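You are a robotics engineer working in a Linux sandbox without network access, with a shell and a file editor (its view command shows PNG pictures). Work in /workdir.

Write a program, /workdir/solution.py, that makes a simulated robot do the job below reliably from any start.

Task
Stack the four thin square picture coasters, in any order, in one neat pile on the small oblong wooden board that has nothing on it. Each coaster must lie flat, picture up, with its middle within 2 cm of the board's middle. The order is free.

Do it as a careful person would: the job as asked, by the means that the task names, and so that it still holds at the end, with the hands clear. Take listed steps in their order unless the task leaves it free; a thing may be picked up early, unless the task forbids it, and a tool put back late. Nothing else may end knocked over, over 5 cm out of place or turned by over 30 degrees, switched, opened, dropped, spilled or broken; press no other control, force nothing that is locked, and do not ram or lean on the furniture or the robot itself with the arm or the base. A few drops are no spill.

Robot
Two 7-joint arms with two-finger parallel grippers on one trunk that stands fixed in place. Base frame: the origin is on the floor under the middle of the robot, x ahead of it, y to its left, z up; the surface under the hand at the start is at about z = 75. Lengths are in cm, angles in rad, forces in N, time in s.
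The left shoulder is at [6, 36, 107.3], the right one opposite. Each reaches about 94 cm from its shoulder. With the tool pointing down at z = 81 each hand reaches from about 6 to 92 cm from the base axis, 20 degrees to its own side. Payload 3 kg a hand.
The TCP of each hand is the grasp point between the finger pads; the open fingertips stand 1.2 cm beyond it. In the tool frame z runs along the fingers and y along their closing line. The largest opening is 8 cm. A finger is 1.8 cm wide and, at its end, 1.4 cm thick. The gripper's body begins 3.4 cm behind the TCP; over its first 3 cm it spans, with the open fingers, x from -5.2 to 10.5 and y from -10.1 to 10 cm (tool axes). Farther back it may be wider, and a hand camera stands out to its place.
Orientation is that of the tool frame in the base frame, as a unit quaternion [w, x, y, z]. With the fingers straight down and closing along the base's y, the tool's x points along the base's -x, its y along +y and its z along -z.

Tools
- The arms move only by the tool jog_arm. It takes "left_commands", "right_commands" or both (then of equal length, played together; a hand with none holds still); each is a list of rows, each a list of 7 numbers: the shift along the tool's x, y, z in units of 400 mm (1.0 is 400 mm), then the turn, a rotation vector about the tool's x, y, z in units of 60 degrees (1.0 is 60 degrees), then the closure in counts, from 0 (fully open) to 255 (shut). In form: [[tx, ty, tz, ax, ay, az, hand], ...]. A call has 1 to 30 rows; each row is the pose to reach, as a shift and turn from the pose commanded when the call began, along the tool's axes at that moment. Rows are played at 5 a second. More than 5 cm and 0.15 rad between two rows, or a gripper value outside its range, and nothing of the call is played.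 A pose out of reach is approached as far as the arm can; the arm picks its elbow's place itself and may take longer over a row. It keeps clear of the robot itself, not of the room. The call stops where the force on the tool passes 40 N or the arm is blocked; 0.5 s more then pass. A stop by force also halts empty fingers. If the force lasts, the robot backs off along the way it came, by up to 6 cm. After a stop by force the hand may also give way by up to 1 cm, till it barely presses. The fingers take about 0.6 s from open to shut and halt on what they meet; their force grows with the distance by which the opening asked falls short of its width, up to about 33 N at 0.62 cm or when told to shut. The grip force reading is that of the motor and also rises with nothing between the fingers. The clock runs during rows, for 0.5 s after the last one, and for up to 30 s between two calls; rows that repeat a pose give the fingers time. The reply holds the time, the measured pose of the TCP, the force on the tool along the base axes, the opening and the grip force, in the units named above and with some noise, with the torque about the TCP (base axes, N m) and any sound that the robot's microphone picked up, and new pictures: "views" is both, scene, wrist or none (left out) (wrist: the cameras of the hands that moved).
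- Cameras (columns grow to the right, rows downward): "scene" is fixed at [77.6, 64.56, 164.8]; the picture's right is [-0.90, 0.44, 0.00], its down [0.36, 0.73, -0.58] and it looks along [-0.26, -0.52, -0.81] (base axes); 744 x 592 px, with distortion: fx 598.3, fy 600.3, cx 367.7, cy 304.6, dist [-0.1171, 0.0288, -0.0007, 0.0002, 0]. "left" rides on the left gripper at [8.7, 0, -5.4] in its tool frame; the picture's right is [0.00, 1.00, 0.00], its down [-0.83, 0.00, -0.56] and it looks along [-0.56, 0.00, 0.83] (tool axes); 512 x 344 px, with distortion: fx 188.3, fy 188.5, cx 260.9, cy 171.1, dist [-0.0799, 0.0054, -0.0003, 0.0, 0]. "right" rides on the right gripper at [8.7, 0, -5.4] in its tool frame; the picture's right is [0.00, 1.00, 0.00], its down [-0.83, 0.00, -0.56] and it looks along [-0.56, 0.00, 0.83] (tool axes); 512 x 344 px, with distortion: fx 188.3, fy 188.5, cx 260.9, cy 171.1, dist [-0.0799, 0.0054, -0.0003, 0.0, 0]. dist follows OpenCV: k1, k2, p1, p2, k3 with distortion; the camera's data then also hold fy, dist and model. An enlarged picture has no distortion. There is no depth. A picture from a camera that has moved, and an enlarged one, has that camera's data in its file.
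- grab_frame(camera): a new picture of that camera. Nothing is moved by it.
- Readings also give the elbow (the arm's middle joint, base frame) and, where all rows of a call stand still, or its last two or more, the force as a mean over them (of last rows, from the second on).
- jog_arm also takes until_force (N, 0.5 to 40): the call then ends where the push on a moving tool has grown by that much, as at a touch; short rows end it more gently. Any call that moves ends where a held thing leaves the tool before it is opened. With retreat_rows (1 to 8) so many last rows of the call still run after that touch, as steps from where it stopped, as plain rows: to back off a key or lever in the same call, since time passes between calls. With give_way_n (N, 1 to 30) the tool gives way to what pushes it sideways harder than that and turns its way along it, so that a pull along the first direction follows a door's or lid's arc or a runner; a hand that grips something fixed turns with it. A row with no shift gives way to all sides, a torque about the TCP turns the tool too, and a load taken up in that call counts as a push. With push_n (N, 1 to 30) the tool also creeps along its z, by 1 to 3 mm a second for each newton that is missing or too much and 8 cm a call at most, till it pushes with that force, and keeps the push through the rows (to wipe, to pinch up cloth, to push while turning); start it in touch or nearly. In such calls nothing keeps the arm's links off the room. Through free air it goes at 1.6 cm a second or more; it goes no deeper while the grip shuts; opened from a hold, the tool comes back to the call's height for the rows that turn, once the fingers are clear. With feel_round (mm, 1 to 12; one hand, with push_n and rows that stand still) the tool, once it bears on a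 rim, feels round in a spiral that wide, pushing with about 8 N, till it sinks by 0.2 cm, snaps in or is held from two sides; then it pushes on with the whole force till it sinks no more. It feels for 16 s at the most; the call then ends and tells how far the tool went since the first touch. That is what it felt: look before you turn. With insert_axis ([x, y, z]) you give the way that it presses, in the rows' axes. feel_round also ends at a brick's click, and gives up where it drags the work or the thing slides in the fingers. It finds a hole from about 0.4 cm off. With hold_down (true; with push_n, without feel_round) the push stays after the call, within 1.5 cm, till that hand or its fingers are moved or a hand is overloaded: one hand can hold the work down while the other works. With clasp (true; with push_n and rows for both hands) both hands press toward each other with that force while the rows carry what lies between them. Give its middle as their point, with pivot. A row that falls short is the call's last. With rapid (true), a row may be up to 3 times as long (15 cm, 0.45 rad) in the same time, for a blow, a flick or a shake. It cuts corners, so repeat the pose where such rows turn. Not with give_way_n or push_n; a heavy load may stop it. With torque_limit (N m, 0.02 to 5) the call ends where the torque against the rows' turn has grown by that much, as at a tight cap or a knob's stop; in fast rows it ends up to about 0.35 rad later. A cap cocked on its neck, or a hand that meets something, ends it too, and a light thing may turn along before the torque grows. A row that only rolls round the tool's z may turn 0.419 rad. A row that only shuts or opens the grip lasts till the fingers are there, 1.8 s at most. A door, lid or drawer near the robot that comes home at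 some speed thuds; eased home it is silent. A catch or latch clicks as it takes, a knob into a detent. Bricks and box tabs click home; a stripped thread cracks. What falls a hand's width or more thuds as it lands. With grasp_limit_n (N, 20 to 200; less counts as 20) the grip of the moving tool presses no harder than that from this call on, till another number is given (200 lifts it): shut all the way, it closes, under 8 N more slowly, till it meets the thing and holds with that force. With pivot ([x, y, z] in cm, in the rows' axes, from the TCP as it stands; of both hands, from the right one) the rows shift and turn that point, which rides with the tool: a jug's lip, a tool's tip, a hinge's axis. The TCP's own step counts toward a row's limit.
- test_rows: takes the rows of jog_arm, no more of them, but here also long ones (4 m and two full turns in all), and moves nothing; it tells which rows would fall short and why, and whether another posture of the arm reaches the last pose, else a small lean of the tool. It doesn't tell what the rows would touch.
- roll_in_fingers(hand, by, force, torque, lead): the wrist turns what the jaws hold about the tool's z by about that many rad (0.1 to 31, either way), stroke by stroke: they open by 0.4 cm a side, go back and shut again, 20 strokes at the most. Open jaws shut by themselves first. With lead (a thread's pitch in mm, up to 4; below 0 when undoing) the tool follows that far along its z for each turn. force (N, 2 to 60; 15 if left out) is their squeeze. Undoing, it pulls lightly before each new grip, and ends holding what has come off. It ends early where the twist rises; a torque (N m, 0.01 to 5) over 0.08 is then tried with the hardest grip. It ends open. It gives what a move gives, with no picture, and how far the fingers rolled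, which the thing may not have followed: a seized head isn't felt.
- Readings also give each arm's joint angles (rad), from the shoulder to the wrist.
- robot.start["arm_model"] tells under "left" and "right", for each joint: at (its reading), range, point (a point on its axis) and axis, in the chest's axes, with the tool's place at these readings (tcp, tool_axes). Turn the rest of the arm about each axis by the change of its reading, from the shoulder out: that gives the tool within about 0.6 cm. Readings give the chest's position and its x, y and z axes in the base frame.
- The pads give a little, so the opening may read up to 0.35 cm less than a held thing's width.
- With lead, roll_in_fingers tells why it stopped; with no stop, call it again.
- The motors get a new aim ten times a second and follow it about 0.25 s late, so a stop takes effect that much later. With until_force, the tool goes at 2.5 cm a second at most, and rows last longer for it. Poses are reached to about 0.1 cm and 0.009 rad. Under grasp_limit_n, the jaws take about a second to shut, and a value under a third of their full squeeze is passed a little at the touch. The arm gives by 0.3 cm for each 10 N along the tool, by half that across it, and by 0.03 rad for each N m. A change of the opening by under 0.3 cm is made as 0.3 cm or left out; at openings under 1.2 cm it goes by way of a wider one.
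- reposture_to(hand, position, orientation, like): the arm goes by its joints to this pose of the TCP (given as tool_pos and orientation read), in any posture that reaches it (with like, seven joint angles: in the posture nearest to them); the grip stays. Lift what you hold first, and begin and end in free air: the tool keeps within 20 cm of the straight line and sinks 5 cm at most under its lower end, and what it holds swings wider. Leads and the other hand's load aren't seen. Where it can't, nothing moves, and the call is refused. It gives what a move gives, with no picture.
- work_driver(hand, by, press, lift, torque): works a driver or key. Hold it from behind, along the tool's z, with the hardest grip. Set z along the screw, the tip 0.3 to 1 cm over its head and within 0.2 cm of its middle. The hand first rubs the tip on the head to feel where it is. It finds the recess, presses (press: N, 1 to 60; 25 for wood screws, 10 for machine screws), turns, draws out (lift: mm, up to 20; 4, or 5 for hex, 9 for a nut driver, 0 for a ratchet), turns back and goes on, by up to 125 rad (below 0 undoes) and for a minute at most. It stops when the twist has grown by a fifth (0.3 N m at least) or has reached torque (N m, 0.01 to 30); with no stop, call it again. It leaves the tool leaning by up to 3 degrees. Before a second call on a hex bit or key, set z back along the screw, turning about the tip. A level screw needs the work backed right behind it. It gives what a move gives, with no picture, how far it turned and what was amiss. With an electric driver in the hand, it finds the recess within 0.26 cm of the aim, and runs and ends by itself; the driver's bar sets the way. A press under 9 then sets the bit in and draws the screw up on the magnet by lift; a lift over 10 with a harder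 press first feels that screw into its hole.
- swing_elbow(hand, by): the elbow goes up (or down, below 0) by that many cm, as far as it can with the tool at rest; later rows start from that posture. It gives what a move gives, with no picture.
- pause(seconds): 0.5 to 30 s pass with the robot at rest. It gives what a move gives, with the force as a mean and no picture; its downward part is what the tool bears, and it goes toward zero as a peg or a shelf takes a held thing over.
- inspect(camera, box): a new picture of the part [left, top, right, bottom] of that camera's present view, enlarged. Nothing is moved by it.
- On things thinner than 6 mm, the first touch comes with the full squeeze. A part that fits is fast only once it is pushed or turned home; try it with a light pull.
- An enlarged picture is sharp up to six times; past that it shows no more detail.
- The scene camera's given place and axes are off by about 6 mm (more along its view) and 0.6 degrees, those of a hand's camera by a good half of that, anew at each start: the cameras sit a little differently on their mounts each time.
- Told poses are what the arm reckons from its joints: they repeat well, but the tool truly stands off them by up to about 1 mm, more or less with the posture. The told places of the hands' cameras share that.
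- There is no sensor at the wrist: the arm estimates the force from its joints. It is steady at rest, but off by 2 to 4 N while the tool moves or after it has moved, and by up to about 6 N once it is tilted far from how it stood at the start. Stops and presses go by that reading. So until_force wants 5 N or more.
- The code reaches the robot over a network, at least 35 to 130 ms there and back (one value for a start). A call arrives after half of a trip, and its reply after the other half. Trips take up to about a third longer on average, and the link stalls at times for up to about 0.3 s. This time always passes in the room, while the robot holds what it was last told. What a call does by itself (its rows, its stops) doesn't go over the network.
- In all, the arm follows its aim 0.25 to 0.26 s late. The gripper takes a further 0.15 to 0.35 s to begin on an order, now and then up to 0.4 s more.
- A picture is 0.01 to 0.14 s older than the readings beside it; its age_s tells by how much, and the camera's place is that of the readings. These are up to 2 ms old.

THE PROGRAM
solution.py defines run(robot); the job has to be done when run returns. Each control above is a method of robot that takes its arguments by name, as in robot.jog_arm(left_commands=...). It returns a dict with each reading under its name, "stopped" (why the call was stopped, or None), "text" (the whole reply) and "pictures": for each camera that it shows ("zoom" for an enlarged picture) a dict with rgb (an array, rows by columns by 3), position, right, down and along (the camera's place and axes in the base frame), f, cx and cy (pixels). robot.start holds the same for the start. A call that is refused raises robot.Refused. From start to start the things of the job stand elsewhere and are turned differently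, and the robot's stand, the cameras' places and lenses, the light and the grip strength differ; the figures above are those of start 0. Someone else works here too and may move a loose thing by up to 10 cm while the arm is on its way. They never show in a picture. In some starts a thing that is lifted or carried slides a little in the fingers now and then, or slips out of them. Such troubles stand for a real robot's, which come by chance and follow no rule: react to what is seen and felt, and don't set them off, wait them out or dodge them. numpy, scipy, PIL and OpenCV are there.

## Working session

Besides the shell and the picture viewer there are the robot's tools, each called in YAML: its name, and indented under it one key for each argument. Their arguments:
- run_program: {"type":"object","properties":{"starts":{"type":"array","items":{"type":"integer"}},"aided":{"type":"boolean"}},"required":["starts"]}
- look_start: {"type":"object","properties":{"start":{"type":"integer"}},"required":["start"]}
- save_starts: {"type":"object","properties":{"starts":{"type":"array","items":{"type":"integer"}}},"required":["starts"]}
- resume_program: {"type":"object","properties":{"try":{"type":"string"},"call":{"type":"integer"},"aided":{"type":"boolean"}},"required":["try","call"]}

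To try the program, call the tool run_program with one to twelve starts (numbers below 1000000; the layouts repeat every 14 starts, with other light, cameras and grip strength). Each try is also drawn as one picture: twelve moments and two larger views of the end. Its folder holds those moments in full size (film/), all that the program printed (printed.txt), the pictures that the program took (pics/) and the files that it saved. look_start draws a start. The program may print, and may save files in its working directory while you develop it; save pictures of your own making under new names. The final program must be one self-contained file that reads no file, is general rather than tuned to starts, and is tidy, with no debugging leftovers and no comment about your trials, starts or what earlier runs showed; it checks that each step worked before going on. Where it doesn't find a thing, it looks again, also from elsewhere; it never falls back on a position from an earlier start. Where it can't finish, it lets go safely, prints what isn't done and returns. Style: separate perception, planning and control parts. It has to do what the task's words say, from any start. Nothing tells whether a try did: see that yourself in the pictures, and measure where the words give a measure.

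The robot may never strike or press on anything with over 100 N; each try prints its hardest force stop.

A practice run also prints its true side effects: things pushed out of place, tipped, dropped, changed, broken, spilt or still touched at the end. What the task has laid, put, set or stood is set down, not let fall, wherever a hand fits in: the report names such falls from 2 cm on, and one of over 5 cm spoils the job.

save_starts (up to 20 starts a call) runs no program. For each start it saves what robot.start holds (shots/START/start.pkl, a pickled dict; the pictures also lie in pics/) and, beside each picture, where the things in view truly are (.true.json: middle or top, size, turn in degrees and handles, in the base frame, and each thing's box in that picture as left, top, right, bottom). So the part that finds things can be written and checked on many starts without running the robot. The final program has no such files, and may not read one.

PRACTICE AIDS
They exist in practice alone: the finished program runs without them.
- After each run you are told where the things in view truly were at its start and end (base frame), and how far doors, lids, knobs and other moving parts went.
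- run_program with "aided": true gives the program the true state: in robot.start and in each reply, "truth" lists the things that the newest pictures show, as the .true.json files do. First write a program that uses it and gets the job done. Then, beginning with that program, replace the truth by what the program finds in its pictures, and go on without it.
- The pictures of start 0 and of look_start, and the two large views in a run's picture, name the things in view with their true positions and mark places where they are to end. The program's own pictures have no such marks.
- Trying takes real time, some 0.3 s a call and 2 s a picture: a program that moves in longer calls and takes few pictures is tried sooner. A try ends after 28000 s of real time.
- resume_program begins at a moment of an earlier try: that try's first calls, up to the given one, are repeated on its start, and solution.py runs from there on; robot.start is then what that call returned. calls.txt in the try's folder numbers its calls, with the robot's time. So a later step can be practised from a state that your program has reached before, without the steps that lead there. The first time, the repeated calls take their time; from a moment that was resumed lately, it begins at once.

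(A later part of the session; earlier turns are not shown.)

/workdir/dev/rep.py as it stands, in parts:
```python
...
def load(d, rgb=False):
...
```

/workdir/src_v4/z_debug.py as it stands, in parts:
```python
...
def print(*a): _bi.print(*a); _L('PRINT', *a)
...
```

```bash
cd /workdir && cat src/e_ctl.py src/f_job.py
```

```text
# =============================================================================
# Control
# =============================================================================

MOST_ROWS = 30
TRAVEL_HEIGHT = 19.0
# Heights of the fingertips over the underside of a coaster that they meet from the side.
CLASP_HEIGHT, PUSH_HEIGHT = 0.12, 0.23
# Joint angles at rest with the elbows out, which keeps the forearms apart in a clasp.
ELBOWS_OUT = [-1.4, 0.6, 1.55, 2.1, -0.68, 1.12, -1.07]


class Setback(Exception):
    """A step has not worked as planned."""


def both_hands(x, y, z, yaw, pitch=0):
    """Mirrored poses of the two hands; the angles are in degrees."""
    return {hand: Pose(np.array([x, side * y, z], float), pointing_down(-side * yaw * DEG) @ turn([0, pitch * DEG, 0]))
            for hand, side in SIDES.items()}


REST = both_hands(60, 37, 103, 90)
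# Open fingers hide other parts of the table from their camera than shut ones do.
REST_OPENINGS = {"left": 0.0, "right": 8.0}
VIEWPOINTS = [[both_hands(44, 25, 112, 0), both_hands(77, 25, 106, 175, 25)],
              [both_hands(56, 42, 104, 0, 25), both_hands(50, 18, 104, 20, 25), both_hands(74, 18, 100, 160, 30),
               both_hands(72, 44, 102, 175, 25)]]


def eased(count):
    """Shares of a move that starts and ends gently; its longest step is 1.5 times the mean."""
    share = np.arange(1, count + 1) / count
    return share * share * (3 - 2 * share)


def glide(starts, goals, speed=4.5):
    """Steps from one set of poses to another, no longer than speed."""
    ends = {hand: [np.concatenate([pose.position, yaw_and_tilt(hand, pose.rotation)])
                   for pose in (starts[hand], goals[hand])] for hand in goals}
    length = max(max(norm(b[:3] - a[:3]) / speed, norm(b[3:] - a[3:]) / 0.125) for a, b in ends.values())
    steps = []
    for share in eased(int(1.5 * length) + 1):
        values = {hand: a + (b - a) * share for hand, (a, b) in ends.items()}
        steps.append({hand: Pose(v[:3], turn([v[4], v[5], 0]) @ pointing_down(v[3])) for hand, v in values.items()})
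    return steps


def raised(poses, height):
    return {hand: Pose(at_height(position[:2], max(position[2], height)), rotation)
            for hand, (position, rotation) in poses.items()}


class Arms:
    """Moves the hands along steps: dicts from hand to pose, five a second."""

    def __init__(self, robot):
        self.robot, self.reply = robot, robot.start
        self.aims = {hand: tool_pose(self.reply, hand) for hand in SIDES}
        self.openings = dict.fromkeys(SIDES, 0.0)

    def lag(self, hand):
        """How far something holds the hand off its aim."""
        return tool_pose(self.reply, hand).position - self.aims[hand].position

    def commands(self, steps):
        def row(hand, pose):
            aim = self.aims[hand]
            shift = aim.rotation.T @ (pose.position - aim.position) / 40
            twist = turn_between(aim.rotation, pose.rotation) / (60 * DEG)
            return [*shift.tolist(), *twist.tolist(), round(255 * (1 - self.openings[hand] / 8))]

        return {hand + "_commands": [row(hand, step[hand]) for step in steps] for hand in steps[0]}

    def can_follow(self, steps):
        try:
            return "fall short" not in self.robot.test_rows(**self.commands(steps))["text"]
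        except self.robot.Refused:
            return False

    def follow(self, steps, views="none"):
        while steps:
            turned = [max(norm(turn_between(self.aims[hand].rotation, pose.rotation)) for hand, pose in step.items())
                      for step in steps[:MOST_ROWS]]
            count = next((k for k, angle in enumerate(turned) if k and angle > 2.95), len(turned))
            now, steps = steps[:count], steps[count:]
            self.reply = self.robot.jog_arm(**self.commands(now), views="none" if steps else views)
            self.aims.update(now[-1])
            failed = [hand for hand in now[-1]
                      if self.reply["stopped"] or hand + " hand out of reach" in self.reply["text"]]
            if failed:
                self.aims.update({hand: tool_pose(self.reply, hand) for hand in failed})
                raise Setback("a move ended early: %s" % (self.reply["stopped"] or "out of reach"))

    def way_to(self, goals):
        """The corners of a way to the goals that passes over the clutter."""
        height = TABLE_Z + TRAVEL_HEIGHT
        return [raised({hand: self.aims[hand] for hand in goals}, height), raised(goals, height), goals]

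    def move(self, *corners, speed=4.5, views="none"):
        legs = zip((self.aims, *corners), corners)
        self.follow([step for start, goal in legs for step in glide(start, goal, speed)], views)

    def travel(self, goals, views="none"):
        self.move(*self.way_to(goals), views=views)

    def rest(self, hands=tuple(SIDES), views="none"):
        """Bring hands to rest at the sides, with their elbows out."""
        self.openings.update({hand: REST_OPENINGS[hand] for hand in hands})
        self.travel({hand: REST[hand] for hand in hands}, views)
        pictures = self.reply
        for hand in hands:
            if np.abs(np.subtract(self.reply[hand + "_joint angles"], ELBOWS_OUT)).max() > 0.35:
                x, y, z, w = map(float, Rotation.from_matrix(REST[hand].rotation).as_quat())
                try:
                    self.reply = self.robot.reposture_to(hand=hand, position=REST[hand].position.tolist(),
                                                         orientation=[w, x, y, z], like=ELBOWS_OUT)
                except self.robot.Refused:
                    continue
                if self.reply["stopped"]:
                    self.aims[hand] = tool_pose(self.reply, hand)
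        return pictures

    def let_go(self):
        """Take the hands a little apart, if they stand as in a clasp."""
        apart = self.aims["left"].position - self.aims["right"].position
        if norm(apart) < 12.5:
            self.move({hand: Pose(position + SIDES[hand] * apart / norm(apart), rotation)
                       for hand, (position, rotation) in self.aims.items()}, speed=0.5)


def feel_table(arms, hand, pose):
    """Touch the table gently where the pose is thought to meet it; returns how much higher it is."""

    def at(rise):
        return {hand: Pose(pose.position + rise * UP, pose.rotation)}

    arms.travel(at(1.5))
    for depth in PRESS * np.arange(1, 5):
        arms.follow(glide(arms.aims, at(0.5 - depth), 0.5) + glide(at(0.5 - depth), at(-depth), 0.1))
        if arms.lag(hand)[2] > 0.12:
            return arms.lag(hand)[2] - depth
    raise Setback("the fingertips do not meet the table")


def run_stroke(arms, stroke, slab):
    """Come down, slide the slab, and rise to look at it."""

    def at(offset, height):
        return stroke.poses(slab.centre + offset, height)

    height, press = (slab.base + PUSH_HEIGHT, 0) if stroke.opening else (slab.top - PRESS, PRESS)
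    above, near = at(stroke.begin, slab.top + 1.3), at(stroke.begin, slab.top + 0.25)
    first, last, lifted = at(stroke.begin, height), at(stroke.end, height), at(stroke.end, slab.top + 1.3)
    arms.follow(glide(arms.aims, above, 3.0) + glide(above, near, 1.0) + glide(near, first, 0.1 if press else 0.2))
    if abs(arms.lag(stroke.hand)[2] - press) > 0.18:
        raise Setback("the fingertips do not land as they should")
    if press:
        steps = [at(offset, height) for offset in np.linspace(stroke.begin, stroke.end, int(4 * norm(stroke.end)) + 2)]
    else:
        steps = glide(first, last, 0.8)
    looking = at(stroke.shift, slab.base + LOOK_HEIGHT)
    arms.follow(steps + [last] + glide(last, lifted, 0.8) + glide(lifted, looking), views="wrist")


class Tongs:
    """The two hands worked together as one pair of tongs."""

    def __init__(self, arms, clasp):
        self.arms, self.clasp = arms, clasp

    def steps(self, speed, **changes):
        """Steps to a changed clasp, which counts as the present one from here on."""
        old, new = self.clasp, replace(self.clasp, **changes)
        length = max(norm(a.position - b.position) for a, b in zip(old.poses().values(), new.poses().values()))
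        count = int(1.5 * max(length / speed, abs(new.yaw - old.yaw) / 0.07)) + 1
        self.clasp = new
        return [old.toward(new, share).poses() for share in eased(count)]

    def hold(self, steps):
        """Follow steps after which the coaster has to be between the hands."""
        self.arms.follow(steps)
        if (self.arms.lag("left") - self.arms.lag("right")) @ self.clasp.leftward < 0.5 * SQUEEZE:
            raise Setback("there is nothing between the hands")

    def land(self, coaster):
        """Lower the fingertips on both sides of the coaster."""
        self.arms.follow(self.steps(2.0, height=coaster.top + 1.2, **self.aligned(coaster))
                         + self.steps(1.0, height=coaster.top + 0.25)
                         + self.steps(0.2, height=coaster.base + CLASP_HEIGHT))
        if max(self.arms.lag(hand)[2] for hand in SIDES) > 0.18:
            raise Setback("a fingertip stands on something")

    def aligned(self, coaster):
        """The changes that bring the clasp over the coaster and square with it."""
        return dict(centre=coaster.centre, yaw=self.clasp.yaw + wrap(coaster.yaw - self.clasp.yaw, 90 * DEG))

    def close(self):
        self.hold(self.steps(0.3, gap=-SQUEEZE))

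    def carry(self, place, over):
        """Take the coaster, at the height over, to a place, and lower it there without letting go."""
        self.hold(self.steps(0.8, height=over) + self.steps(1.6, centre=place.centre, yaw=place.yaw))
        self.arms.follow(self.steps(0.4, height=place.base + CLASP_HEIGHT + 0.07), views="both")

    def release(self):
        """Let go of the coaster and rise to look at it."""
        height = self.clasp.height
        self.arms.follow(self.steps(0.4, gap=0.7) + self.steps(1.5, height=height + 2)
                         + self.steps(3.0, height=height + LOOK_HEIGHT, gap=LOOK_GAP), views="wrist")


# =============================================================================
# The job
# =============================================================================

MOST_STEPS = 80
MOST_SETBACKS = 20
MOST_SURVEYS = 6
MOST_ATTEMPTS = 2


class Job:
    """Looks, picks the next step, does it and checks it, until the pile stands."""

    def __init__(self, robot):
        self.robot, self.arms, self.world = robot, Arms(robot), World()
        self.attempts = Counter()
        self.surveys = self.setbacks = 0
        self.survey_due, self.look_due = True, False
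        self.carrying = self.repeating = False
        # A board that was not seen under the hands; a survey replaces it if it has really moved.
        self.hidden_board = None

    def seen(self):
        return self.world.views(self.arms.reply)

    def survey(self):
        """Look over the whole table; from further places too, if anything stays unfound."""
        world, views = self.world, self.seen()
        self.surveys += 1
        for viewpoints in VIEWPOINTS:
            for poses in viewpoints:
                self.arms.travel(poses, views="wrist")
                views += self.seen()
            views += world.views(self.arms.rest(views="both"))
            if not self.attempts:
                world.calibrate(views)
            world.survey(views)
            if world.board and not world.missing:
                break
        if not self.attempts:
            world.set_table_height(world.table_z + feel_table(self.arms, *probe_pose(world)), 0.12)
        self.survey_due = False

    def look_again(self):
        """Clear the hands away and see how everything lies now."""
        world = self.world
        self.arms.let_go()
        views = world.views(self.arms.rest(views="both"))
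        if world.board and world.update(views):
            self.survey_due = True
        if self.carrying:
            world.find_dropped(views)
        self.carrying = self.look_due = False

    def check_place(self, coaster, tolerance=1.0, may_be_hidden=False):
        """Measure the coaster in the latest pictures; it has to be about where it is expected."""
        shift = self.world.track_coaster(self.seen(), coaster)
        if shift is None and not may_be_hidden:
            self.world.loose.remove(coaster)
            raise Setback("a coaster is not seen where it is expected")
        if shift and shift > tolerance:
            raise Setback("a coaster lies %.1f cm from where it is expected" % shift)

    def slide(self, coaster, stroke):
        """Push or drag the coaster over the table."""
        arms, hand = self.arms, stroke.hand
        arms.openings[hand] = stroke.opening
        arms.travel(stroke.poses(coaster.centre, coaster.base + LOOK_HEIGHT), views="wrist")
        self.check_place(coaster)
        arms.move(stroke.poses(coaster.centre, coaster.base + CLOSE_LOOK_HEIGHT), speed=3.0, views="wrist")
        self.check_place(coaster, may_be_hidden=self.repeating)
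        run_stroke(arms, stroke, coaster)
        coaster.centre = coaster.centre + stroke.shift
        self.check_place(coaster, 0.6 * norm(stroke.shift) + 0.5)

    def fetch_board(self, board, stroke):
        """Slide the board toward the hands, after it has been moved out of their reach."""
        self.arms.openings[stroke.hand] = stroke.opening
        self.arms.travel(stroke.poses(board.centre, board.base + LOOK_HEIGHT))
        run_stroke(self.arms, stroke, board)
        self.look_again()
        if self.world.board is board:
            raise Setback("the board has not come nearer")

    def pick_up(self, coaster, clasp):
        """Come down on both sides of the coaster and clasp it; returns the tongs that hold it."""
        arms, world = self.arms, self.world
        tongs = Tongs(arms, replace(clasp, height=coaster.base + LOOK_HEIGHT, gap=LOOK_GAP))
        arms.openings = dict.fromkeys(SIDES, 0.0)
        arms.travel(tongs.clasp.poses(), views="wrist")
        self.check_place(coaster)
        nearer = tongs.steps(3.0, height=coaster.base + CLOSE_LOOK_HEIGHT, gap=LANDING_GAP, **tongs.aligned(coaster))
        arms.follow(nearer, views="wrist")
        self.check_place(coaster, may_be_hidden=self.repeating)
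        if not arms.can_follow(clasp.stacking_way(pile_target(world))):
            raise Setback("the arms could not carry the coaster in their present posture")
        tongs.land(coaster)
        world.loose.remove(coaster)
        self.carrying = True
        tongs.close()
        return tongs

    def bring_to_pile(self, tongs):
        """Carry the coaster to the board's middle, wherever that is now; returns its place there, or None."""
        world = self.world
        target = pile_target(world)
        for _ in range(4):
            tongs.carry(target, target.base + CARRY_CLEARANCE)
            shift = world.track_board(self.seen(), target)
            if shift == 0 or (shift is None and world.board is self.hidden_board):
                return target
            target = pile_target(world)
            if not (shift and target and has_room(Room(world), tongs.clasp.carried_to(target))
                    and self.arms.can_follow(tongs.clasp.stacking_way(target))):
                break
        return None

    def stack(self, coaster, clasp):
        """Lay the coaster on the pile, or back in its place if that cannot be done."""
        world = self.world
        tongs = self.pick_up(coaster, clasp)
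        coaster.yaw = tongs.clasp.yaw
        target = self.bring_to_pile(tongs)
        if target is None:
            tongs.carry(coaster, world.next_place.base + CARRY_CLEARANCE)
        tongs.release()
        self.carrying = False
        if target is None:
            world.loose.append(coaster)
            self.hidden_board, self.survey_due = world.board, True
            raise Setback("the board is not seen where it was")
        world.pile.append(target)
        if not world.track_pile(self.seen()):
            self.survey_due = not world.strays
            raise Setback("the coaster is not seen on the middle of the board")
        self.look_again()

    def is_in_reach(self, slab, plan):
        """Bring to rest the hands that the plan wants there, and test its poses from that posture."""
        arms, is_clasp = self.arms, isinstance(plan, Clasp)
        away = [hand for hand in SIDES
                if (is_clasp or hand != plan.hand) and norm(arms.aims[hand].position - REST[hand].position) > 1]
        if away:
            arms.rest(away)
        if is_clasp:
            hover = replace(plan, height=plan.height + LOOK_HEIGHT, gap=LOOK_GAP)
            return arms.can_follow(arms.way_to(hover.poses()) + plan.stacking_way(pile_target(self.world)))
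        start, over, down = arms.way_to(plan.poses(slab.centre, slab.base))
        ends = [plan.poses(slab.centre + offset, slab.base) for offset in (plan.begin, plan.end)]
        return arms.can_follow([start, *glide(start, over)[3::4], over, down, *ends])

    def step(self):
        """Do the best step that has not been tried in vain; tells whether there was one."""
        for slab, plan in next_steps(self.world, self.arms.aims):
            if isinstance(plan, Clasp):
                act, manner = self.stack, (plan.lean, plan.back)
            else:
                act = self.fetch_board if slab is self.world.board else self.slide
                manner = plan.hand, plan.opening, *np.rint(2 * plan.rotation[:, 0])
            attempt = len(self.world.pile), *np.rint(slab.centre / 3), manner
            if self.attempts[attempt] < MOST_ATTEMPTS and self.is_in_reach(slab, plan):
                self.repeating = self.attempts[attempt] > 0
                self.attempts[attempt] += 1
                act(slab, plan)
                return True
        return False

    def advance(self):
        """Do what is due next; tells whether anything is left to try."""
        may_survey = self.surveys < MOST_SURVEYS
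        if self.look_due:
            self.look_again()
        elif self.survey_due and may_survey:
            self.survey()
        elif len(self.world.pile) == COASTER_COUNT:
            return False
        elif not self.step():
            self.survey_due = True
            return may_survey
        return True

    def run(self):
        for _ in range(MOST_STEPS):
            try:
                if self.setbacks == MOST_SETBACKS or not self.advance():
                    break
            except (Setback, self.robot.Refused) as setback:
                print("Setback:", setback)
                self.setbacks += 1
                self.look_due = True
        with suppress(Setback, self.robot.Refused):
            self.arms.let_go()
            self.arms.rest()
        self.report()

    def report(self):
        world = self.world
        print("%d of %d coasters are stacked on the board." % (len(world.pile), COASTER_COUNT))
        if pile_target(world) is None and len(world.pile) < COASTER_COUNT:
            print("Not done: the board is %s." % ("out of reach" if world.board else "not found"))
        for coaster in world.loose:
            print("Not done: the coaster at x = %.0f, y = %.0f." % tuple(coaster.centre))
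        if world.missing:
            print("Not done: %d coaster(s) not found." % world.missing)


def run(robot):
    Job(robot).run()
```

```bash
cd /workdir && ls runs/022_start153 runs/022_start153/film runs/022_start153/pics | head -150 | tr '\n' ' '; echo; cat runs/022_start153/printed.txt | cut -c1-400; grep -n "NOTE" runs/022_start153/log.txt | cut -c1-1500; cat src/z_debug.py
```

```text
runs/022_start153: calls.txt film film.png log.txt pics printed.txt replies.pkl solution.py  runs/022_start153/film: 00_0s.png 01_26s.png 02_53s.png 03_74s.png 04_93s.png 05_118s.png 06_149s.png 07_180s.png 08_200s.png 09_233s.png 10_298s.png 11_309s.png  runs/022_start153/pics: 000_left.json 000_left.png 000_right.json 000_right.png 000_scene.json 000_scene.png 001_left.json 001_left.png 001_right.json 001_right.png 004_left.json 004_left.png 004_right.json 004_right.png 005_left.json 005_left.png 005_right.json 005_right.png 005_scene.json 005_scene.png 014_right.json 014_right.png 015_right.json 015_right.png 018_right.json 018_right.png 022_left.json 022_left.png 022_right.json 022_right.png 024_left.json 024_left.png 024_right.json 024_right.png 032_left.json 032_left.png 032_right.json 032_right.png 032_scene.json 032_scene.png 033_left.json 033_left.png 033_right.json 033_right.png 034_left.json 034_left.png 034_right.json 034_right.png 034_scene.json 034_scene.png 036_right.json 036_right.png 038_right.json 038_right.png 044_right.json 044_right.png 048_left.json 048_left.png 048_right.json 048_right.png 049_left.json 049_left.png 049_right.json 049_right.png 057_left.json 057_left.png 057_right.json 057_right.png 057_scene.json 057_scene.png 058_left.json 058_left.png 058_right.json 058_right.png 059_left.json 059_left.png 059_right.json 059_right.png 059_scene.json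 059_scene.png 061_left.json 061_left.png 062_left.json 062_left.png 066_left.json 066_left.png 070_left.json 070_left.png 070_right.json 070_right.png 071_left.json 071_left.png 071_right.json 071_right.png 078_left.json 078_left.png 078_right.json 078_right.png 078_scene.json 078_scene.png 079_left.json 079_left.png 079_right.json 079_right.png 080_left.json 080_left.png 080_right.json 080_right.png 080_scene.json 080_scene.png 083_left.json 083_left.png 084_left.json 084_left.png 088_left.json 088_left.png 091_left.json 091_left.png 091_right.json 091_right.png 091_scene.json 091_scene.png 093_left.json 093_left.png 094_left.json 
Setback: a move ended early: stopped in row 11 (left hand): the force on the tool passed its limit at 40 N (the readings are from after the stop); the commanded pose is now the measured one
4 of 4 coasters are stacked on the board.
84:[ 68 224.1] NOTE jog_arm stopped in row 11 (left hand): the force on the tool passed its limit at 40 N (the readings are from after the stop); the commanded pose is now the measured one ['stopped in row 11 (left hand): the force on the tool passed its limit at 40 N (the readings are from after the stop); the commanded pose is now the measured one']


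# ---- development logging only ----
import pickle as _pk, time as _tm, traceback as _tb, builtins as _bi
np.set_printoptions(precision=2, suppress=True, linewidth=220)
_log = open('log.txt', 'w'); _st = {'n': 0, 'clock': 0}
def _L(*a): _bi.print('[%3d %5.1f]' % (_st['n'], _st['clock']), *a, file=_log); _log.flush()
def print(*a): _bi.print(*a); _L('PRINT', *a)
def _f(x):
    if isinstance(x, Slab): return 'S(%s %.0f z%.2f s%.2f)' % (x.centre, wrap(x.yaw / DEG, 90 if x.size == COASTER else 180), x.base, x.score)
    if isinstance(x, Clasp): return 'Clasp(%s %.0f lean %.0f back %.1f)' % (x.centre, x.yaw / DEG, x.lean / DEG, x.back)
    if isinstance(x, (Tongs, Arms, dict, Pose)) or callable(x) or x is WIDE or x is NARROW or getattr(x, 'shape', 0) == (2, 2): return ''
    if isinstance(x, Stroke): return '%s(%s %s spot %s shift %s)' % ('Push' if x.opening else 'Drag', x.hand, yaw_and_tilt(x.hand, x.rotation) / DEG, x.spot, x.shift)
    if isinstance(x, (list, tuple)): return '%d views' % len(x) if x and isinstance(x[0], View) else '[' + ' '.join(map(_f, x)) + ']'
    if isinstance(x, float): return '%.2f' % x
    return str(x).replace('\n', '')[:80]
def _wrap(owner, name, after=None, before=False):
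    fn = getattr(owner, name) if owner else globals()[name]
    def g(*a, **k):
        args = ' '.join(map(_f, a[1:] if owner else a))
        if before: _L(name.upper(), args)
        try: r = fn(*a, **k)
        except Exception as e:
            _L(' ', name, 'raised', e, after(a[0]) if after else ''); raise
        if not before: _L(' ', name, args, '->', _f(r), after(a[0]) if after else '')
        return r
    setattr(owner, name, g) if owner else globals().__setitem__(name, g)
_lags = lambda t: 'lag %s %s' % (t.arms.lag('left'), t.arms.lag('right'))
for _n in ('land', 'close', 'carry'): _wrap(Tongs, _n, _lags)
_wrap(World, 'track_board', lambda w: _f(w.board))
_wrap(World, 'track_coaster')
for _n in ('slide', 'stack', 'survey', 'fetch_board'): _wrap(Job, _n, before=True)
_wrap(World, 'update', lambda w: 'board %s loose %s pile %s' % (_f(w.board), _f(w.loose), _f(w.pile)))
_wrap(None, 'find_slabs'); _wrap(None, 'locate'); _wrap(None, 'feel_table'); _wrap(None, 'calibrate')
class _Robot:
    def __init__(s, r): s._r = r; s.start = r.start; s.Refused = r.Refused; s._save(r.start)
    def _save(s, rep):
        d = dict(rep); d['pictures'] = {k: {a: b for a, b in p.items() if a != 'rgb'} for k, p in (rep.get('pictures') or {}).items()}
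        with open('replies.pkl', 'ab') as f: _pk.dump((_st['n'], d), f)
    def __getattr__(s, name):
        def g(**k):
            _st['n'] += 1
            try: rep = getattr(s._r, name)(**k)
            except s.Refused as e: _L('REFUSED', name, e); raise
            _st['clock'] = rep.get('clock') or _st['clock']; s._save(rep)
            extra = [l for l in rep['text'].split('\n') if not l.startswith(('clock', 'left_', 'right_', 'chest', 'every row', 'stops so far')) and 'pic' not in l and 'joints allow' not in l]
            if extra or rep['stopped']: _L('NOTE', name, rep['stopped'], str(extra)[:300])
            if rep.get('truth'):
                t = rep['truth']; t = t.get('things', t) if isinstance(t, dict) else t
                _L('  TRUTH', ' '.join('%s%s y%.0f t%.0f' % (x['name'][0], x['centre'], wrap(x['yaw'], 90), x['tilt']) for x in t if x['name'] in ('coaster', 'fruit board')))
            return rep
        return g
_run = run
def run(robot):
    t = _tm.time()
    try: _run(_Robot(robot))
    except Exception: _L(_tb.format_exc()); raise
    _L('real %.0f s, cpu %.0f s' % (_tm.time() - t, _tm.process_time()))
```

```bash
cd /workdir && cat src/d_plan.py
```

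```text
# =============================================================================
# Planning
# =============================================================================

# Distances from the shoulder to the wrist joint; the arm is straight at 72.
FOLDED, LEAST_STRETCH, EASY_STRETCH, FULL_STRETCH = 21.5, 38.0, 68.0, 70.4
HANDY_PLACE = np.array([60.0, 0.0])
SPLAY = 5 * DEG
LOOK_GAP, LANDING_GAP = 3.0, 0.9
# The arms give like springs, so forces are set by aiming this far into a surface.
PRESS, SQUEEZE = 0.25, 0.4
CARRY_CLEARANCE = 1.5
LOOK_HEIGHT = 11.0
CLOSE_LOOK_HEIGHT = 4.5
PUSH_OPENING = 4.0
# Ways to clasp, from the firmest to the one that reaches farthest: the forward
# lean of the hands, and how far behind the coaster's middle the fingertips begin.
GRIPS = [(0, 1.4), (0, 3.0), (10 * DEG, 3.0), (15 * DEG, 3.4), (20 * DEG, 3.6), (22 * DEG, 4.1)]
# Tilts for a drag, in degrees about the tool's x and y, each with a cost.
DRAG_TILTS = {(0, 20): 0, (0, 30): 0.2, (14, 14): 0.8, (-14, 14): 0.8, (0, 12): 1,
              (15, 0): 1.5, (-15, 0): 1.5, (0, -14): 1.5, (0, 42): 5}


def fingertips(opening=0.0):
    """Points on the ends of the fingers, in the tool frame."""
    across = opening / 2 + np.array([0, 0.7, 1.4])
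    return lattice((-0.9, 0.9), [*-across, *across], (FINGERTIP,)).reshape(-1, 3)


def hand_underside(opening):
    """Points on the fingers, the gripper's body and the camera, in the tool frame."""
    return np.concatenate([part.reshape(-1, 3) for part in (
        fingertips(opening),
        lattice((-1.1, 1.1), (-2.7 - opening / 2, 2.7 + opening / 2), (-2.0,)),
        lattice((-2.5, 2.5), np.linspace(-10.2, 10.2, 8), (-3.4,)),
        lattice((-5.2,), (-3, 0, 3), (-3.4,)),
        lattice((6.5, 10.5), (-2, 2), (-3.4,)))])


def stretch(hand, pose):
    """Distance from the shoulder to the wrist joint."""
    axis = pose.rotation[:, 2]
    offset = shoulder(hand) - (pose.position - WRIST_BEHIND_TCP * axis)
    along = offset @ axis
    return np.hypot(np.sqrt(norm(offset) ** 2 - along ** 2) - WRIST_OFFSET, along)


class Room:
    """The free space for handling one slab.  All tests take arrays of places."""

    def __init__(self, world, handled=None):
        self.world, self.slabs = world, world.others(handled)
        disc = norm(lattice(range(-2, 3), range(-2, 3))) < 2.3
        self.roof = world.table_z + ndimage.grey_dilation(np.where(world.clutter > 0, world.clutter + 1, -1),
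                                                          footprint=disc)
        self.to_clutter = ndimage.distance_transform_edt(world.clutter == 0)

    def is_free(self, points):
        xy, z = points[..., :2], points[..., 2]
        free = z > on_map(self.roof, xy)
        for slab in self.slabs:
            low = z < slab.top + 0.4
            free[low] &= slab.distance(xy[low]) > 0.45
        return free.all(axis=-1)

    def fits_hand(self, hand, pose, opening=0.0):
        """Whether fingers, hand and wrist keep clear of everything but the handled slab."""
        flange = -(WRIST_BEHIND_TCP - 5) * pose.rotation[:, 2]
        arcs = np.array([[-np.cos(a), SIDES[hand] * np.sin(a), 0] for a in np.arange(-75, 91, 15) * DEG])
        arcs -= np.outer(arcs @ pose.rotation[:, 2], pose.rotation[:, 2])
        wrist = flange + np.concatenate([8 * arcs, 14 * arcs]) + 3 * UP
        shape = np.concatenate([hand_underside(opening) @ pose.rotation.T, wrist])
        return self.is_free(pose.position[..., None, :] + shape)

    def margin(self, handled, centres):
        """The gap between the handled slab, were it at these centres, and the nearest thing beside it."""
        shape = replace(handled, centre=np.zeros(2))
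        ring = lattice(*[np.linspace(-1, 1, 5)] * 2).reshape(-1, 2)
        ring = ring[np.abs(ring).max(axis=1) == 1]
        rim = centres[..., None, :] + shape.points(ring)
        gaps = [on_map(self.to_clutter, rim) - 1]
        for slab in self.slabs:
            if slab.base < handled.top - 0.1:
                gaps += [slab.distance(rim), shape.distance(slab.points(ring) - centres[..., None, :])]
        return np.concatenate(gaps, axis=-1).min(axis=-1)


def probe_pose(world):
    """A hand and its pose for touching the table in a free place, with the arm neither folded nor straight."""
    room, grid = Room(world), lattice(range(56, 73, 2), range(8, 33, 2)).reshape(-1, 2)
    spots = np.concatenate([grid, grid * [1, -1]])
    gaps = [on_map(room.to_clutter, spots) - 8, on_map(world.inside, spots)]
    spot = spots[np.argmax(np.min(gaps + [slab.distance(spots) for slab in room.slabs], axis=0))]
    hand = "left" if spot[1] > 0 else "right"
    return hand, Pose(at_height(spot, world.table_z + FINGERTIP), pointing_down(-90 * DEG * SIDES[hand]))


@dataclass
class Clasp:
    """Both hands back to back, their shut fingers a gap away from two opposite sides of a coaster."""

    centre: np.ndarray
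    yaw: float
    height: float
    gap: float
    lean: float
    back: float

    @property
    def leftward(self):
        return np.array([-np.sin(self.yaw), np.cos(self.yaw), 0])

    def poses(self):
        left = self.leftward
        ahead = np.cross(left, UP)
        poses = {}
        for hand, side in SIDES.items():
            upright = pointing_down(self.yaw - side * 90 * DEG)
            rotation = turn(-side * SPLAY * ahead) @ turn(-self.lean * left) @ upright
            corner = rotation @ [-0.9, -1.4 * side, FINGERTIP]
            corner[2] = (fingertips() @ rotation[2]).min()
            offset = side * (COASTER[0] / 2 + self.gap) * left - self.back * ahead - corner
            poses[hand] = Pose(at_height(self.centre, self.height) + offset, rotation)
        return poses

    def toward(self, other, share):
        return Clasp(*[a + (b - a) * share for a, b in zip(vars(self).values(), vars(other).values())])

    def carried_to(self, target):
        """The clasps along the way from here to just over the target."""
        lifted = replace(self, height=max(target.base, self.height) + CARRY_CLEARANCE, gap=0)
        over = replace(lifted, centre=target.centre, yaw=target.yaw)
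        return [lifted.toward(over, share) for share in np.linspace(0, 1, 10)]

    def stacking_way(self, target):
        """The main poses of laying the clasped coaster on the target, for a test of reach."""
        carried = self.carried_to(target)
        laid = replace(carried[-1], height=target.base, gap=-SQUEEZE)
        risen = replace(laid, height=target.base + LOOK_HEIGHT, gap=LOOK_GAP)
        return [clasp.poses() for clasp in (self, *carried, laid, risen)]

    def stretches(self):
        return np.array([stretch(hand, pose) for hand, pose in self.poses().items()])


def pile_target(world):
    """Where the next coaster goes: on the board's middle and square with it, as far as reach allows."""
    board = world.board
    if board is None or not leaves_wrists_room(board.centre, GRIPS[0]):
        return None
    square = wrap(board.yaw, 90 * DEG)
    inward = -board.centre / norm(board.centre)
    for short, twist in product((0, 0.6, 1.2), sorted(np.arange(-45, 46, 5) * DEG, key=abs)):
        centre, yaw = board.centre + short * inward, wrap(square + twist, 90 * DEG)
        if Clasp(centre, yaw, board.top, 0, *GRIPS[-1]).stretches().max() < FULL_STRETCH - 0.5 * (short == 0):
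            return replace(world.next_place, centre=centre, yaw=yaw)
    return None


def usable_grips(target):
    """The grips with which both arms reach the target."""
    needed = [Clasp(target.centre, target.yaw, target.base, 0, *grip).stretches().max() for grip in GRIPS]
    limit = max(EASY_STRETCH, min(needed[-2], FULL_STRETCH))
    grips = [grip for grip, need in zip(GRIPS, needed) if need <= limit and leaves_wrists_room(target.centre, grip)]
    return grips[:1] + [grip for grip in grips[1:] if grip[0] <= 15 * DEG]


def leaves_wrists_room(centres, grip):
    """Close to the trunk or far to one side the forearms would meet."""
    return (centres[..., 0] > 36 + 45 * grip[0]) & (np.abs(centres[..., 1]) < 28)


def has_room(room, clasps):
    """Whether both hands, and the coaster between them, keep clear of other things."""
    tests = [room.fits_hand(hand, pose) for clasp in clasps for hand, pose in clasp.poses().items()]
    return np.all(tests + [on_map(room.to_clutter, clasp.centre) > 7.5 for clasp in clasps], axis=0)


def can_clasp(room, coaster, centres, grip, target):
    """Whether the coaster, at each of these centres, could be clasped and carried to the target."""
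    pick = Clasp(centres, wrap(coaster.yaw, 90 * DEG), coaster.base, LANDING_GAP, *grip)
    stretches = pick.stretches()
    good = leaves_wrists_room(centres, grip) & (stretches.min(axis=0) > LEAST_STRETCH)
    good &= stretches.max(axis=0) < (FULL_STRETCH if coaster in room.world.strays else EASY_STRETCH)
    for pose in pick.poses().values():
        good &= on_map(room.world.inside, pose.position[..., :2]) > 2.5
    pick = replace(pick, centre=centres[good])
    landing = [replace(pick, height=coaster.base + 0.45, gap=gap) for gap in (LANDING_GAP, 0)]
    good[good] = has_room(room, landing + pick.carried_to(target))
    return good


def clasp_plans(room, coaster, target):
    """The clasps that could take the coaster from where it lies."""
    for grip in usable_grips(target):
        if can_clasp(room, coaster, coaster.centre[None], grip, target)[0]:
            yield Clasp(coaster.centre, wrap(coaster.yaw, 90 * DEG), coaster.base, LANDING_GAP, *grip)


def slide_route(room, coaster, target):
    """The easiest way over the table to a place where the coaster can be clasped; empty if there is none."""
    first = np.ceil(AREA[0] - coaster.centre).astype(int)
    grid = coaster.centre + first + lattice(*[range(int(span)) for span in AREA[1] - AREA[0]])
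    start = tuple(np.clip(-first, 0, np.array(grid.shape[:2]) - 1))
    margin, inside = room.margin(coaster, grid), on_map(room.world.inside, grid)
    allowed = (margin >= min(0.6, margin[start] - 0.1)) & (inside >= min(5.0, inside[start] - 0.1))
    toll = (1 + np.clip(2.5 - margin, 0, 9) + np.clip(8 - inside, 0, 9) / 2
            + np.clip(13 - on_map(room.to_clutter, grid), 0, 9) / 3)
    toll[~allowed] = np.inf
    goals = (margin > 0.6) & (inside > 5)
    goals[goals] = np.any([can_clasp(room, coaster, grid[goals], grip, target)
                           for grip in usable_grips(target)[:3:2]], axis=0)
    goals = ndimage.binary_erosion(goals, iterations=2) & (norm(grid - coaster.centre) > 2.5)

    moves = [(i, j) for i, j in product((-1, 0, 1), repeat=2) if i or j]
    rows, columns = goals.shape
    cost = np.pad(np.where(goals, 0, np.inf), 1, constant_values=np.inf)
    while True:
        options = np.array([cost[1 + i:1 + i + rows, 1 + j:1 + j + columns] + np.hypot(i, j) * toll
                            for i, j in moves])
        best = np.where(goals, 0, options.min(axis=0))
        if np.array_equal(best, cost[1:-1, 1:-1]):
            break
        cost[1:-1, 1:-1] = best
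    if np.isinf(best[start]):
        return []
    cells, choice = [start], options.argmin(axis=0)
    while not goals[cells[-1]]:
        cells.append(tuple(np.add(cells[-1], moves[choice[cells[-1]]])))
    return np.array([grid[cell] for cell in cells])


def first_leg(room, coaster, route):
    """The longest straight shift along a route that passes other things no closer than the route does."""
    margins = room.margin(coaster, route)
    for end in range(len(route) - 1, 1, -1):
        line = np.linspace(route[0], route[end], end + 1)
        if (room.margin(coaster, line) > np.minimum(margins[:end + 1], 2.0) - 0.4).all():
            return route[end] - route[0]
    return route[1] - route[0]


@dataclass
class Stroke:
    """A straight move of one hand that slides a slab by shift.

    Open fingers push the slab from behind; shut ones press on it and drag it.  The hand
    looks from over a spot of the slab, and its fingers go from spot + begin to spot + end.
    """

    hand: str
    rotation: np.ndarray
    opening: float
    shift: np.ndarray
    spot: np.ndarray
    begin: np.ndarray
    end: np.ndarray

    def poses(self, centre, height):
        """The hand with the lowest part of its fingertips at that height, over the spot of a slab at centre."""
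        tips = fingertips(self.opening) @ self.rotation.T
        lowest = tips[tips[:, 2] < tips[:, 2].min() + 0.01].mean(axis=0)
        return {self.hand: Pose(at_height(centre + self.spot, height) - lowest, self.rotation)}

    def surface(self, slab):
        """The height of what lies under the fingertips."""
        return slab.base if self.opening else slab.top


def pushes(room, slab, shift):
    """Strokes, each with a cost, that have a finger on either side of the line through the slab's middle."""
    ahead = shift / norm(shift)
    across = 0.6 * PUSH_OPENING * np.array([-ahead[1], ahead[0]])
    backward = -np.arange(0, 14, 0.1)[:, None] * ahead

    def behind(offsets, gap):
        """The least move back that takes points on the slab that far out of it."""
        return backward[np.argmax(slab.distance(slab.centre + offsets + backward[:, None]).min(axis=1) > gap)]

    chord = 2 * across + behind(across, 0) - behind(-across, 0)
    for hand, sense in product(SIDES, (1, -1)):
        rotation = pointing_down(np.arctan2(-sense * chord[0], sense * chord[1]))
        tips = (fingertips(PUSH_OPENING) @ rotation.T)[:, :2]
        yield 0, Stroke(hand, rotation, PUSH_OPENING, shift, np.zeros((1, 2)),
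                        behind(tips, LANDING_GAP), shift + behind(tips, 0))


def drags(room, slab, shift):
    """Strokes, each with a cost for every spot, in which an edge of the fingertips grips the slab's face."""
    spots = slab.points(lattice(*[np.linspace(-1, 1, 5) * (1 - 2.85 / length) for length in slab.size[:2]]))
    spots = spots[on_map(room.world.inside, spots) > 3] - slab.centre
    for (hand, side), yaw, tilt in product(SIDES.items(), range(-195, 91, 15), DRAG_TILTS):
        rotation = pointing_down(side * yaw * DEG) @ turn(np.array([*tilt, 0]) * DEG)
        yield (DRAG_TILTS[tilt] + 0.12 * norm(spots + 0.07 * shift) ** 2,
               Stroke(hand, rotation, 0.0, shift, spots, np.zeros(2), 1.1 * shift))


def effort(room, slab, stroke, aim):
    """How awkward a stroke is at each of its spots; infinite where the hand has no room or no reach."""
    side = SIDES[stroke.hand]
    places = slab.centre + np.array([(0, 0), *np.linspace(stroke.begin, stroke.end, 12), stroke.shift])
    heights = np.array([slab.base + CLOSE_LOOK_HEIGHT, *[stroke.surface(slab)] * 12, slab.base + LOOK_HEIGHT])
    yaw = side * yaw_and_tilt(stroke.hand, stroke.rotation)[0] / DEG
    if (side * places[:, 1] < -10).any() or not -196 < yaw < 91:
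        return np.inf
    pose = stroke.poses(places[:, None], heights[:, None])[stroke.hand]
    reach = stretch(stroke.hand, pose)
    good = room.fits_hand(stroke.hand, pose, stroke.opening) & (reach > FOLDED) & (reach < FULL_STRETCH - 0.7)
    cost = 0.5 * norm(turn_between(aim.rotation, stroke.rotation)) + max(yaw, 0) / 45
    return np.where(good.all(axis=0), cost + 0.3 * np.maximum(reach.max(axis=0) - 66, 0), np.inf)


def stroke_plans(room, slab, shift, aims):
    """Ways for one hand to slide the slab by that shift, or a part of it; the handiest first."""
    for kind, longest in (pushes, 30), (pushes, 12), (drags, 16), (pushes, 4), (drags, 4):
        plans = []
        for costs, stroke in kind(room, slab, shift * min(1, longest / norm(shift))):
            costs = costs + effort(room, slab, stroke, aims[stroke.hand])
            if np.isfinite(costs).any():
                plans.append((costs.min(), replace(stroke, spot=stroke.spot[costs.argmin()])))
        yield from [stroke for _, stroke in sorted(plans, key=lambda plan: plan[0])[:12]]


def coaster_steps(world, target, aims):
    """Clasps and strokes for the coasters.  Strays go first, and only by clasp: a stroke would shear the pile."""
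    coasters = sorted(world.strays or world.loose, key=lambda coaster: norm(coaster.centre - target.centre))
    rooms = {coaster: Room(world, coaster) for coaster in coasters}
    for coaster, room in rooms.items():
        for clasp in clasp_plans(room, coaster, target):
            yield coaster, clasp
    routes = {coaster: slide_route(room, coaster, target) for coaster, room in rooms.items() if not world.strays}
    for coaster, route in sorted(routes.items(), key=lambda item: len(item[1])):
        if len(route):
            for stroke in stroke_plans(rooms[coaster], coaster, first_leg(rooms[coaster], coaster, route), aims):
                yield coaster, stroke


def board_steps(world, aims):
    """Strokes that bring the board a little nearer to where both hands can get at it."""
    board, room = world.board, Room(world, world.board)
    inward = HANDY_PLACE - board.centre
    for angle in (0, 35 * DEG, -35 * DEG):
        shift = turn(angle * UP)[:2, :2] @ inward * 3 / norm(inward)
        if room.margin(board, board.centre + shift) > 0.3:
            for stroke in stroke_plans(room, board, shift, aims):
                yield board, stroke


def next_steps(world, aims):
    """Slabs, each with a clasp or a stroke for it; the most useful step first."""
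    target = pile_target(world)
    if target:
        yield from coaster_steps(world, target, aims)
    elif world.board:
        yield from board_steps(world, aims)
```

```bash
cd /workdir && cat > /tmp/r.py <<'E'
import pickle,sys,numpy as np
np.set_printoptions(precision=3,suppress=True,linewidth=200)
f=open(sys.argv[1]+'/replies.pkl','rb'); a,b=int(sys.argv[2]),int(sys.argv[3])
while True:
    try: n,d=pickle.load(f)
    except EOFError: break
    if a<=n<=b:
        print('---',n); print('\n'.join(l[:400] for l in d['text'].split('\n') if not l.startswith(('chest',)) and (len(sys.argv)<5 or not l.startswith(sys.argv[4]))))
E
python3 /tmp/r.py runs/022_start153 62 69 right
```

```text
--- 62
every row is in reach
--- 63
clock: 208.6
left_tool_pos: [86.16, 29.57, 94.22]
left_orientation: [0.066, -0.466, 0.876, -0.107]
left_ft_force: [0.2, -1.1, -0.4]
left_moment: [-0.12, 0.3, 0.24]
left_grip_width: 0.0
left_finger_force: 29.9
left_joint angles: [-0.332, 0.951, 0.627, 1.168, -0.468, 0.937, 1.23]
left_elbow: [35.6, 41.1, 120.2]
left joints allow a turn about the tool's z of: [5.061, -1.047]
--- 64
clock: 210.3
left_tool_pos: [86.81, 29.45, 87.45]
left_orientation: [0.065, -0.494, 0.86, -0.112]
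left_ft_force: [-1.6, 0.3, 0.6]
left_moment: [-0.16, -0.02, 0.14]
left_grip_width: 0.0
left_finger_force: 30.1
left_joint angles: [-0.307, 1.068, 0.599, 1.134, -0.511, 0.848, 1.304]
left_elbow: [36.89, 41.0, 116.49]
left joints allow a turn about the tool's z of: [5.061, -1.047]
--- 65
clock: 211.9
left_tool_pos: [86.58, 29.5, 80.97]
left_orientation: [0.065, -0.494, 0.86, -0.112]
left_ft_force: [-1.2, -0.7, 1.7]
left_moment: [0.04, 0.29, 0.33]
left_grip_width: 0.0
left_finger_force: 30.4
left_joint angles: [-0.279, 1.166, 0.55, 1.11, -0.522, 0.763, 1.299]
left_elbow: [37.79, 40.6, 113.28]
left joints allow a turn about the tool's z of: [5.061, -1.222]
--- 66
clock: 214.9
left_tool_pos: [86.63, 29.51, 76.98]
left_orientation: [0.065, -0.494, 0.86, -0.111]
left_ft_force: [-1.8, 0.1, 5.1]
left_moment: [-0.06, 0.17, 0.17]
left_grip_width: 0.0
left_finger_force: 30.7
left_joint angles: [-0.251, 1.248, 0.522, 1.052, -0.518, 0.73, 1.285]
left_elbow: [38.19, 40.0, 110.6]
left joints allow a turn about the tool's z of: [5.061, -0.873]
--- 67
clock: 221.5
left_tool_pos: [82.46, 23.65, 76.96]
left_orientation: [0.066, -0.494, 0.86, -0.111]
left_ft_force: [-0.4, 1.0, 4.4]
left_moment: [0.09, 0.34, 0.24]
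left_grip_width: 0.0
left_finger_force: 30.2
left_joint angles: [-0.239, 1.121, 0.517, 1.318, -0.59, 0.607, 1.457]
left_elbow: [37.6, 39.5, 114.6]
left joints allow a turn about the tool's z of: [5.236, -1.222]
--- 68
clock: 224.1
left_tool_pos: [81.16, 21.76, 77.12]
left_orientation: [0.065, -0.494, 0.86, -0.11]
left_ft_force: [-1.4, -0.6, 2.7]
left_moment: [-0.06, 0.3, 0.29]
left_grip_width: 0.86
left_finger_force: 1.0
left_joint angles: [-0.22, 1.086, 0.504, 1.379, -0.595, 0.581, 1.501]
left_elbow: [37.4, 39.02, 115.69]
left joints allow a turn about the tool's z of: [5.236, -1.222]
stops so far: 1, the hardest at 40 N
stopped in row 11 (left hand): the force on the tool passed its limit at 40 N (the readings are from after the stop); the commanded pose is now the measured one
--- 69
clock: 230.7
left_tool_pos: [63.27, 34.79, 101.38]
left_orientation: [0.022, 0.549, 0.836, 0.001]
left_ft_force: [-1.2, -1.4, 1.3]
left_moment: [0.12, -0.01, 0.17]
left_grip_width: 0.0
left_finger_force: 0.1
left_joint angles: [-1.262, 0.501, 1.391, 2.058, -0.567, 1.018, -0.757]
left_elbow: [18.71, 49.2, 134.31]
left joints allow a turn about the tool's z of: [3.142, -3.142]
stops so far: 1, the hardest at 40 N
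```

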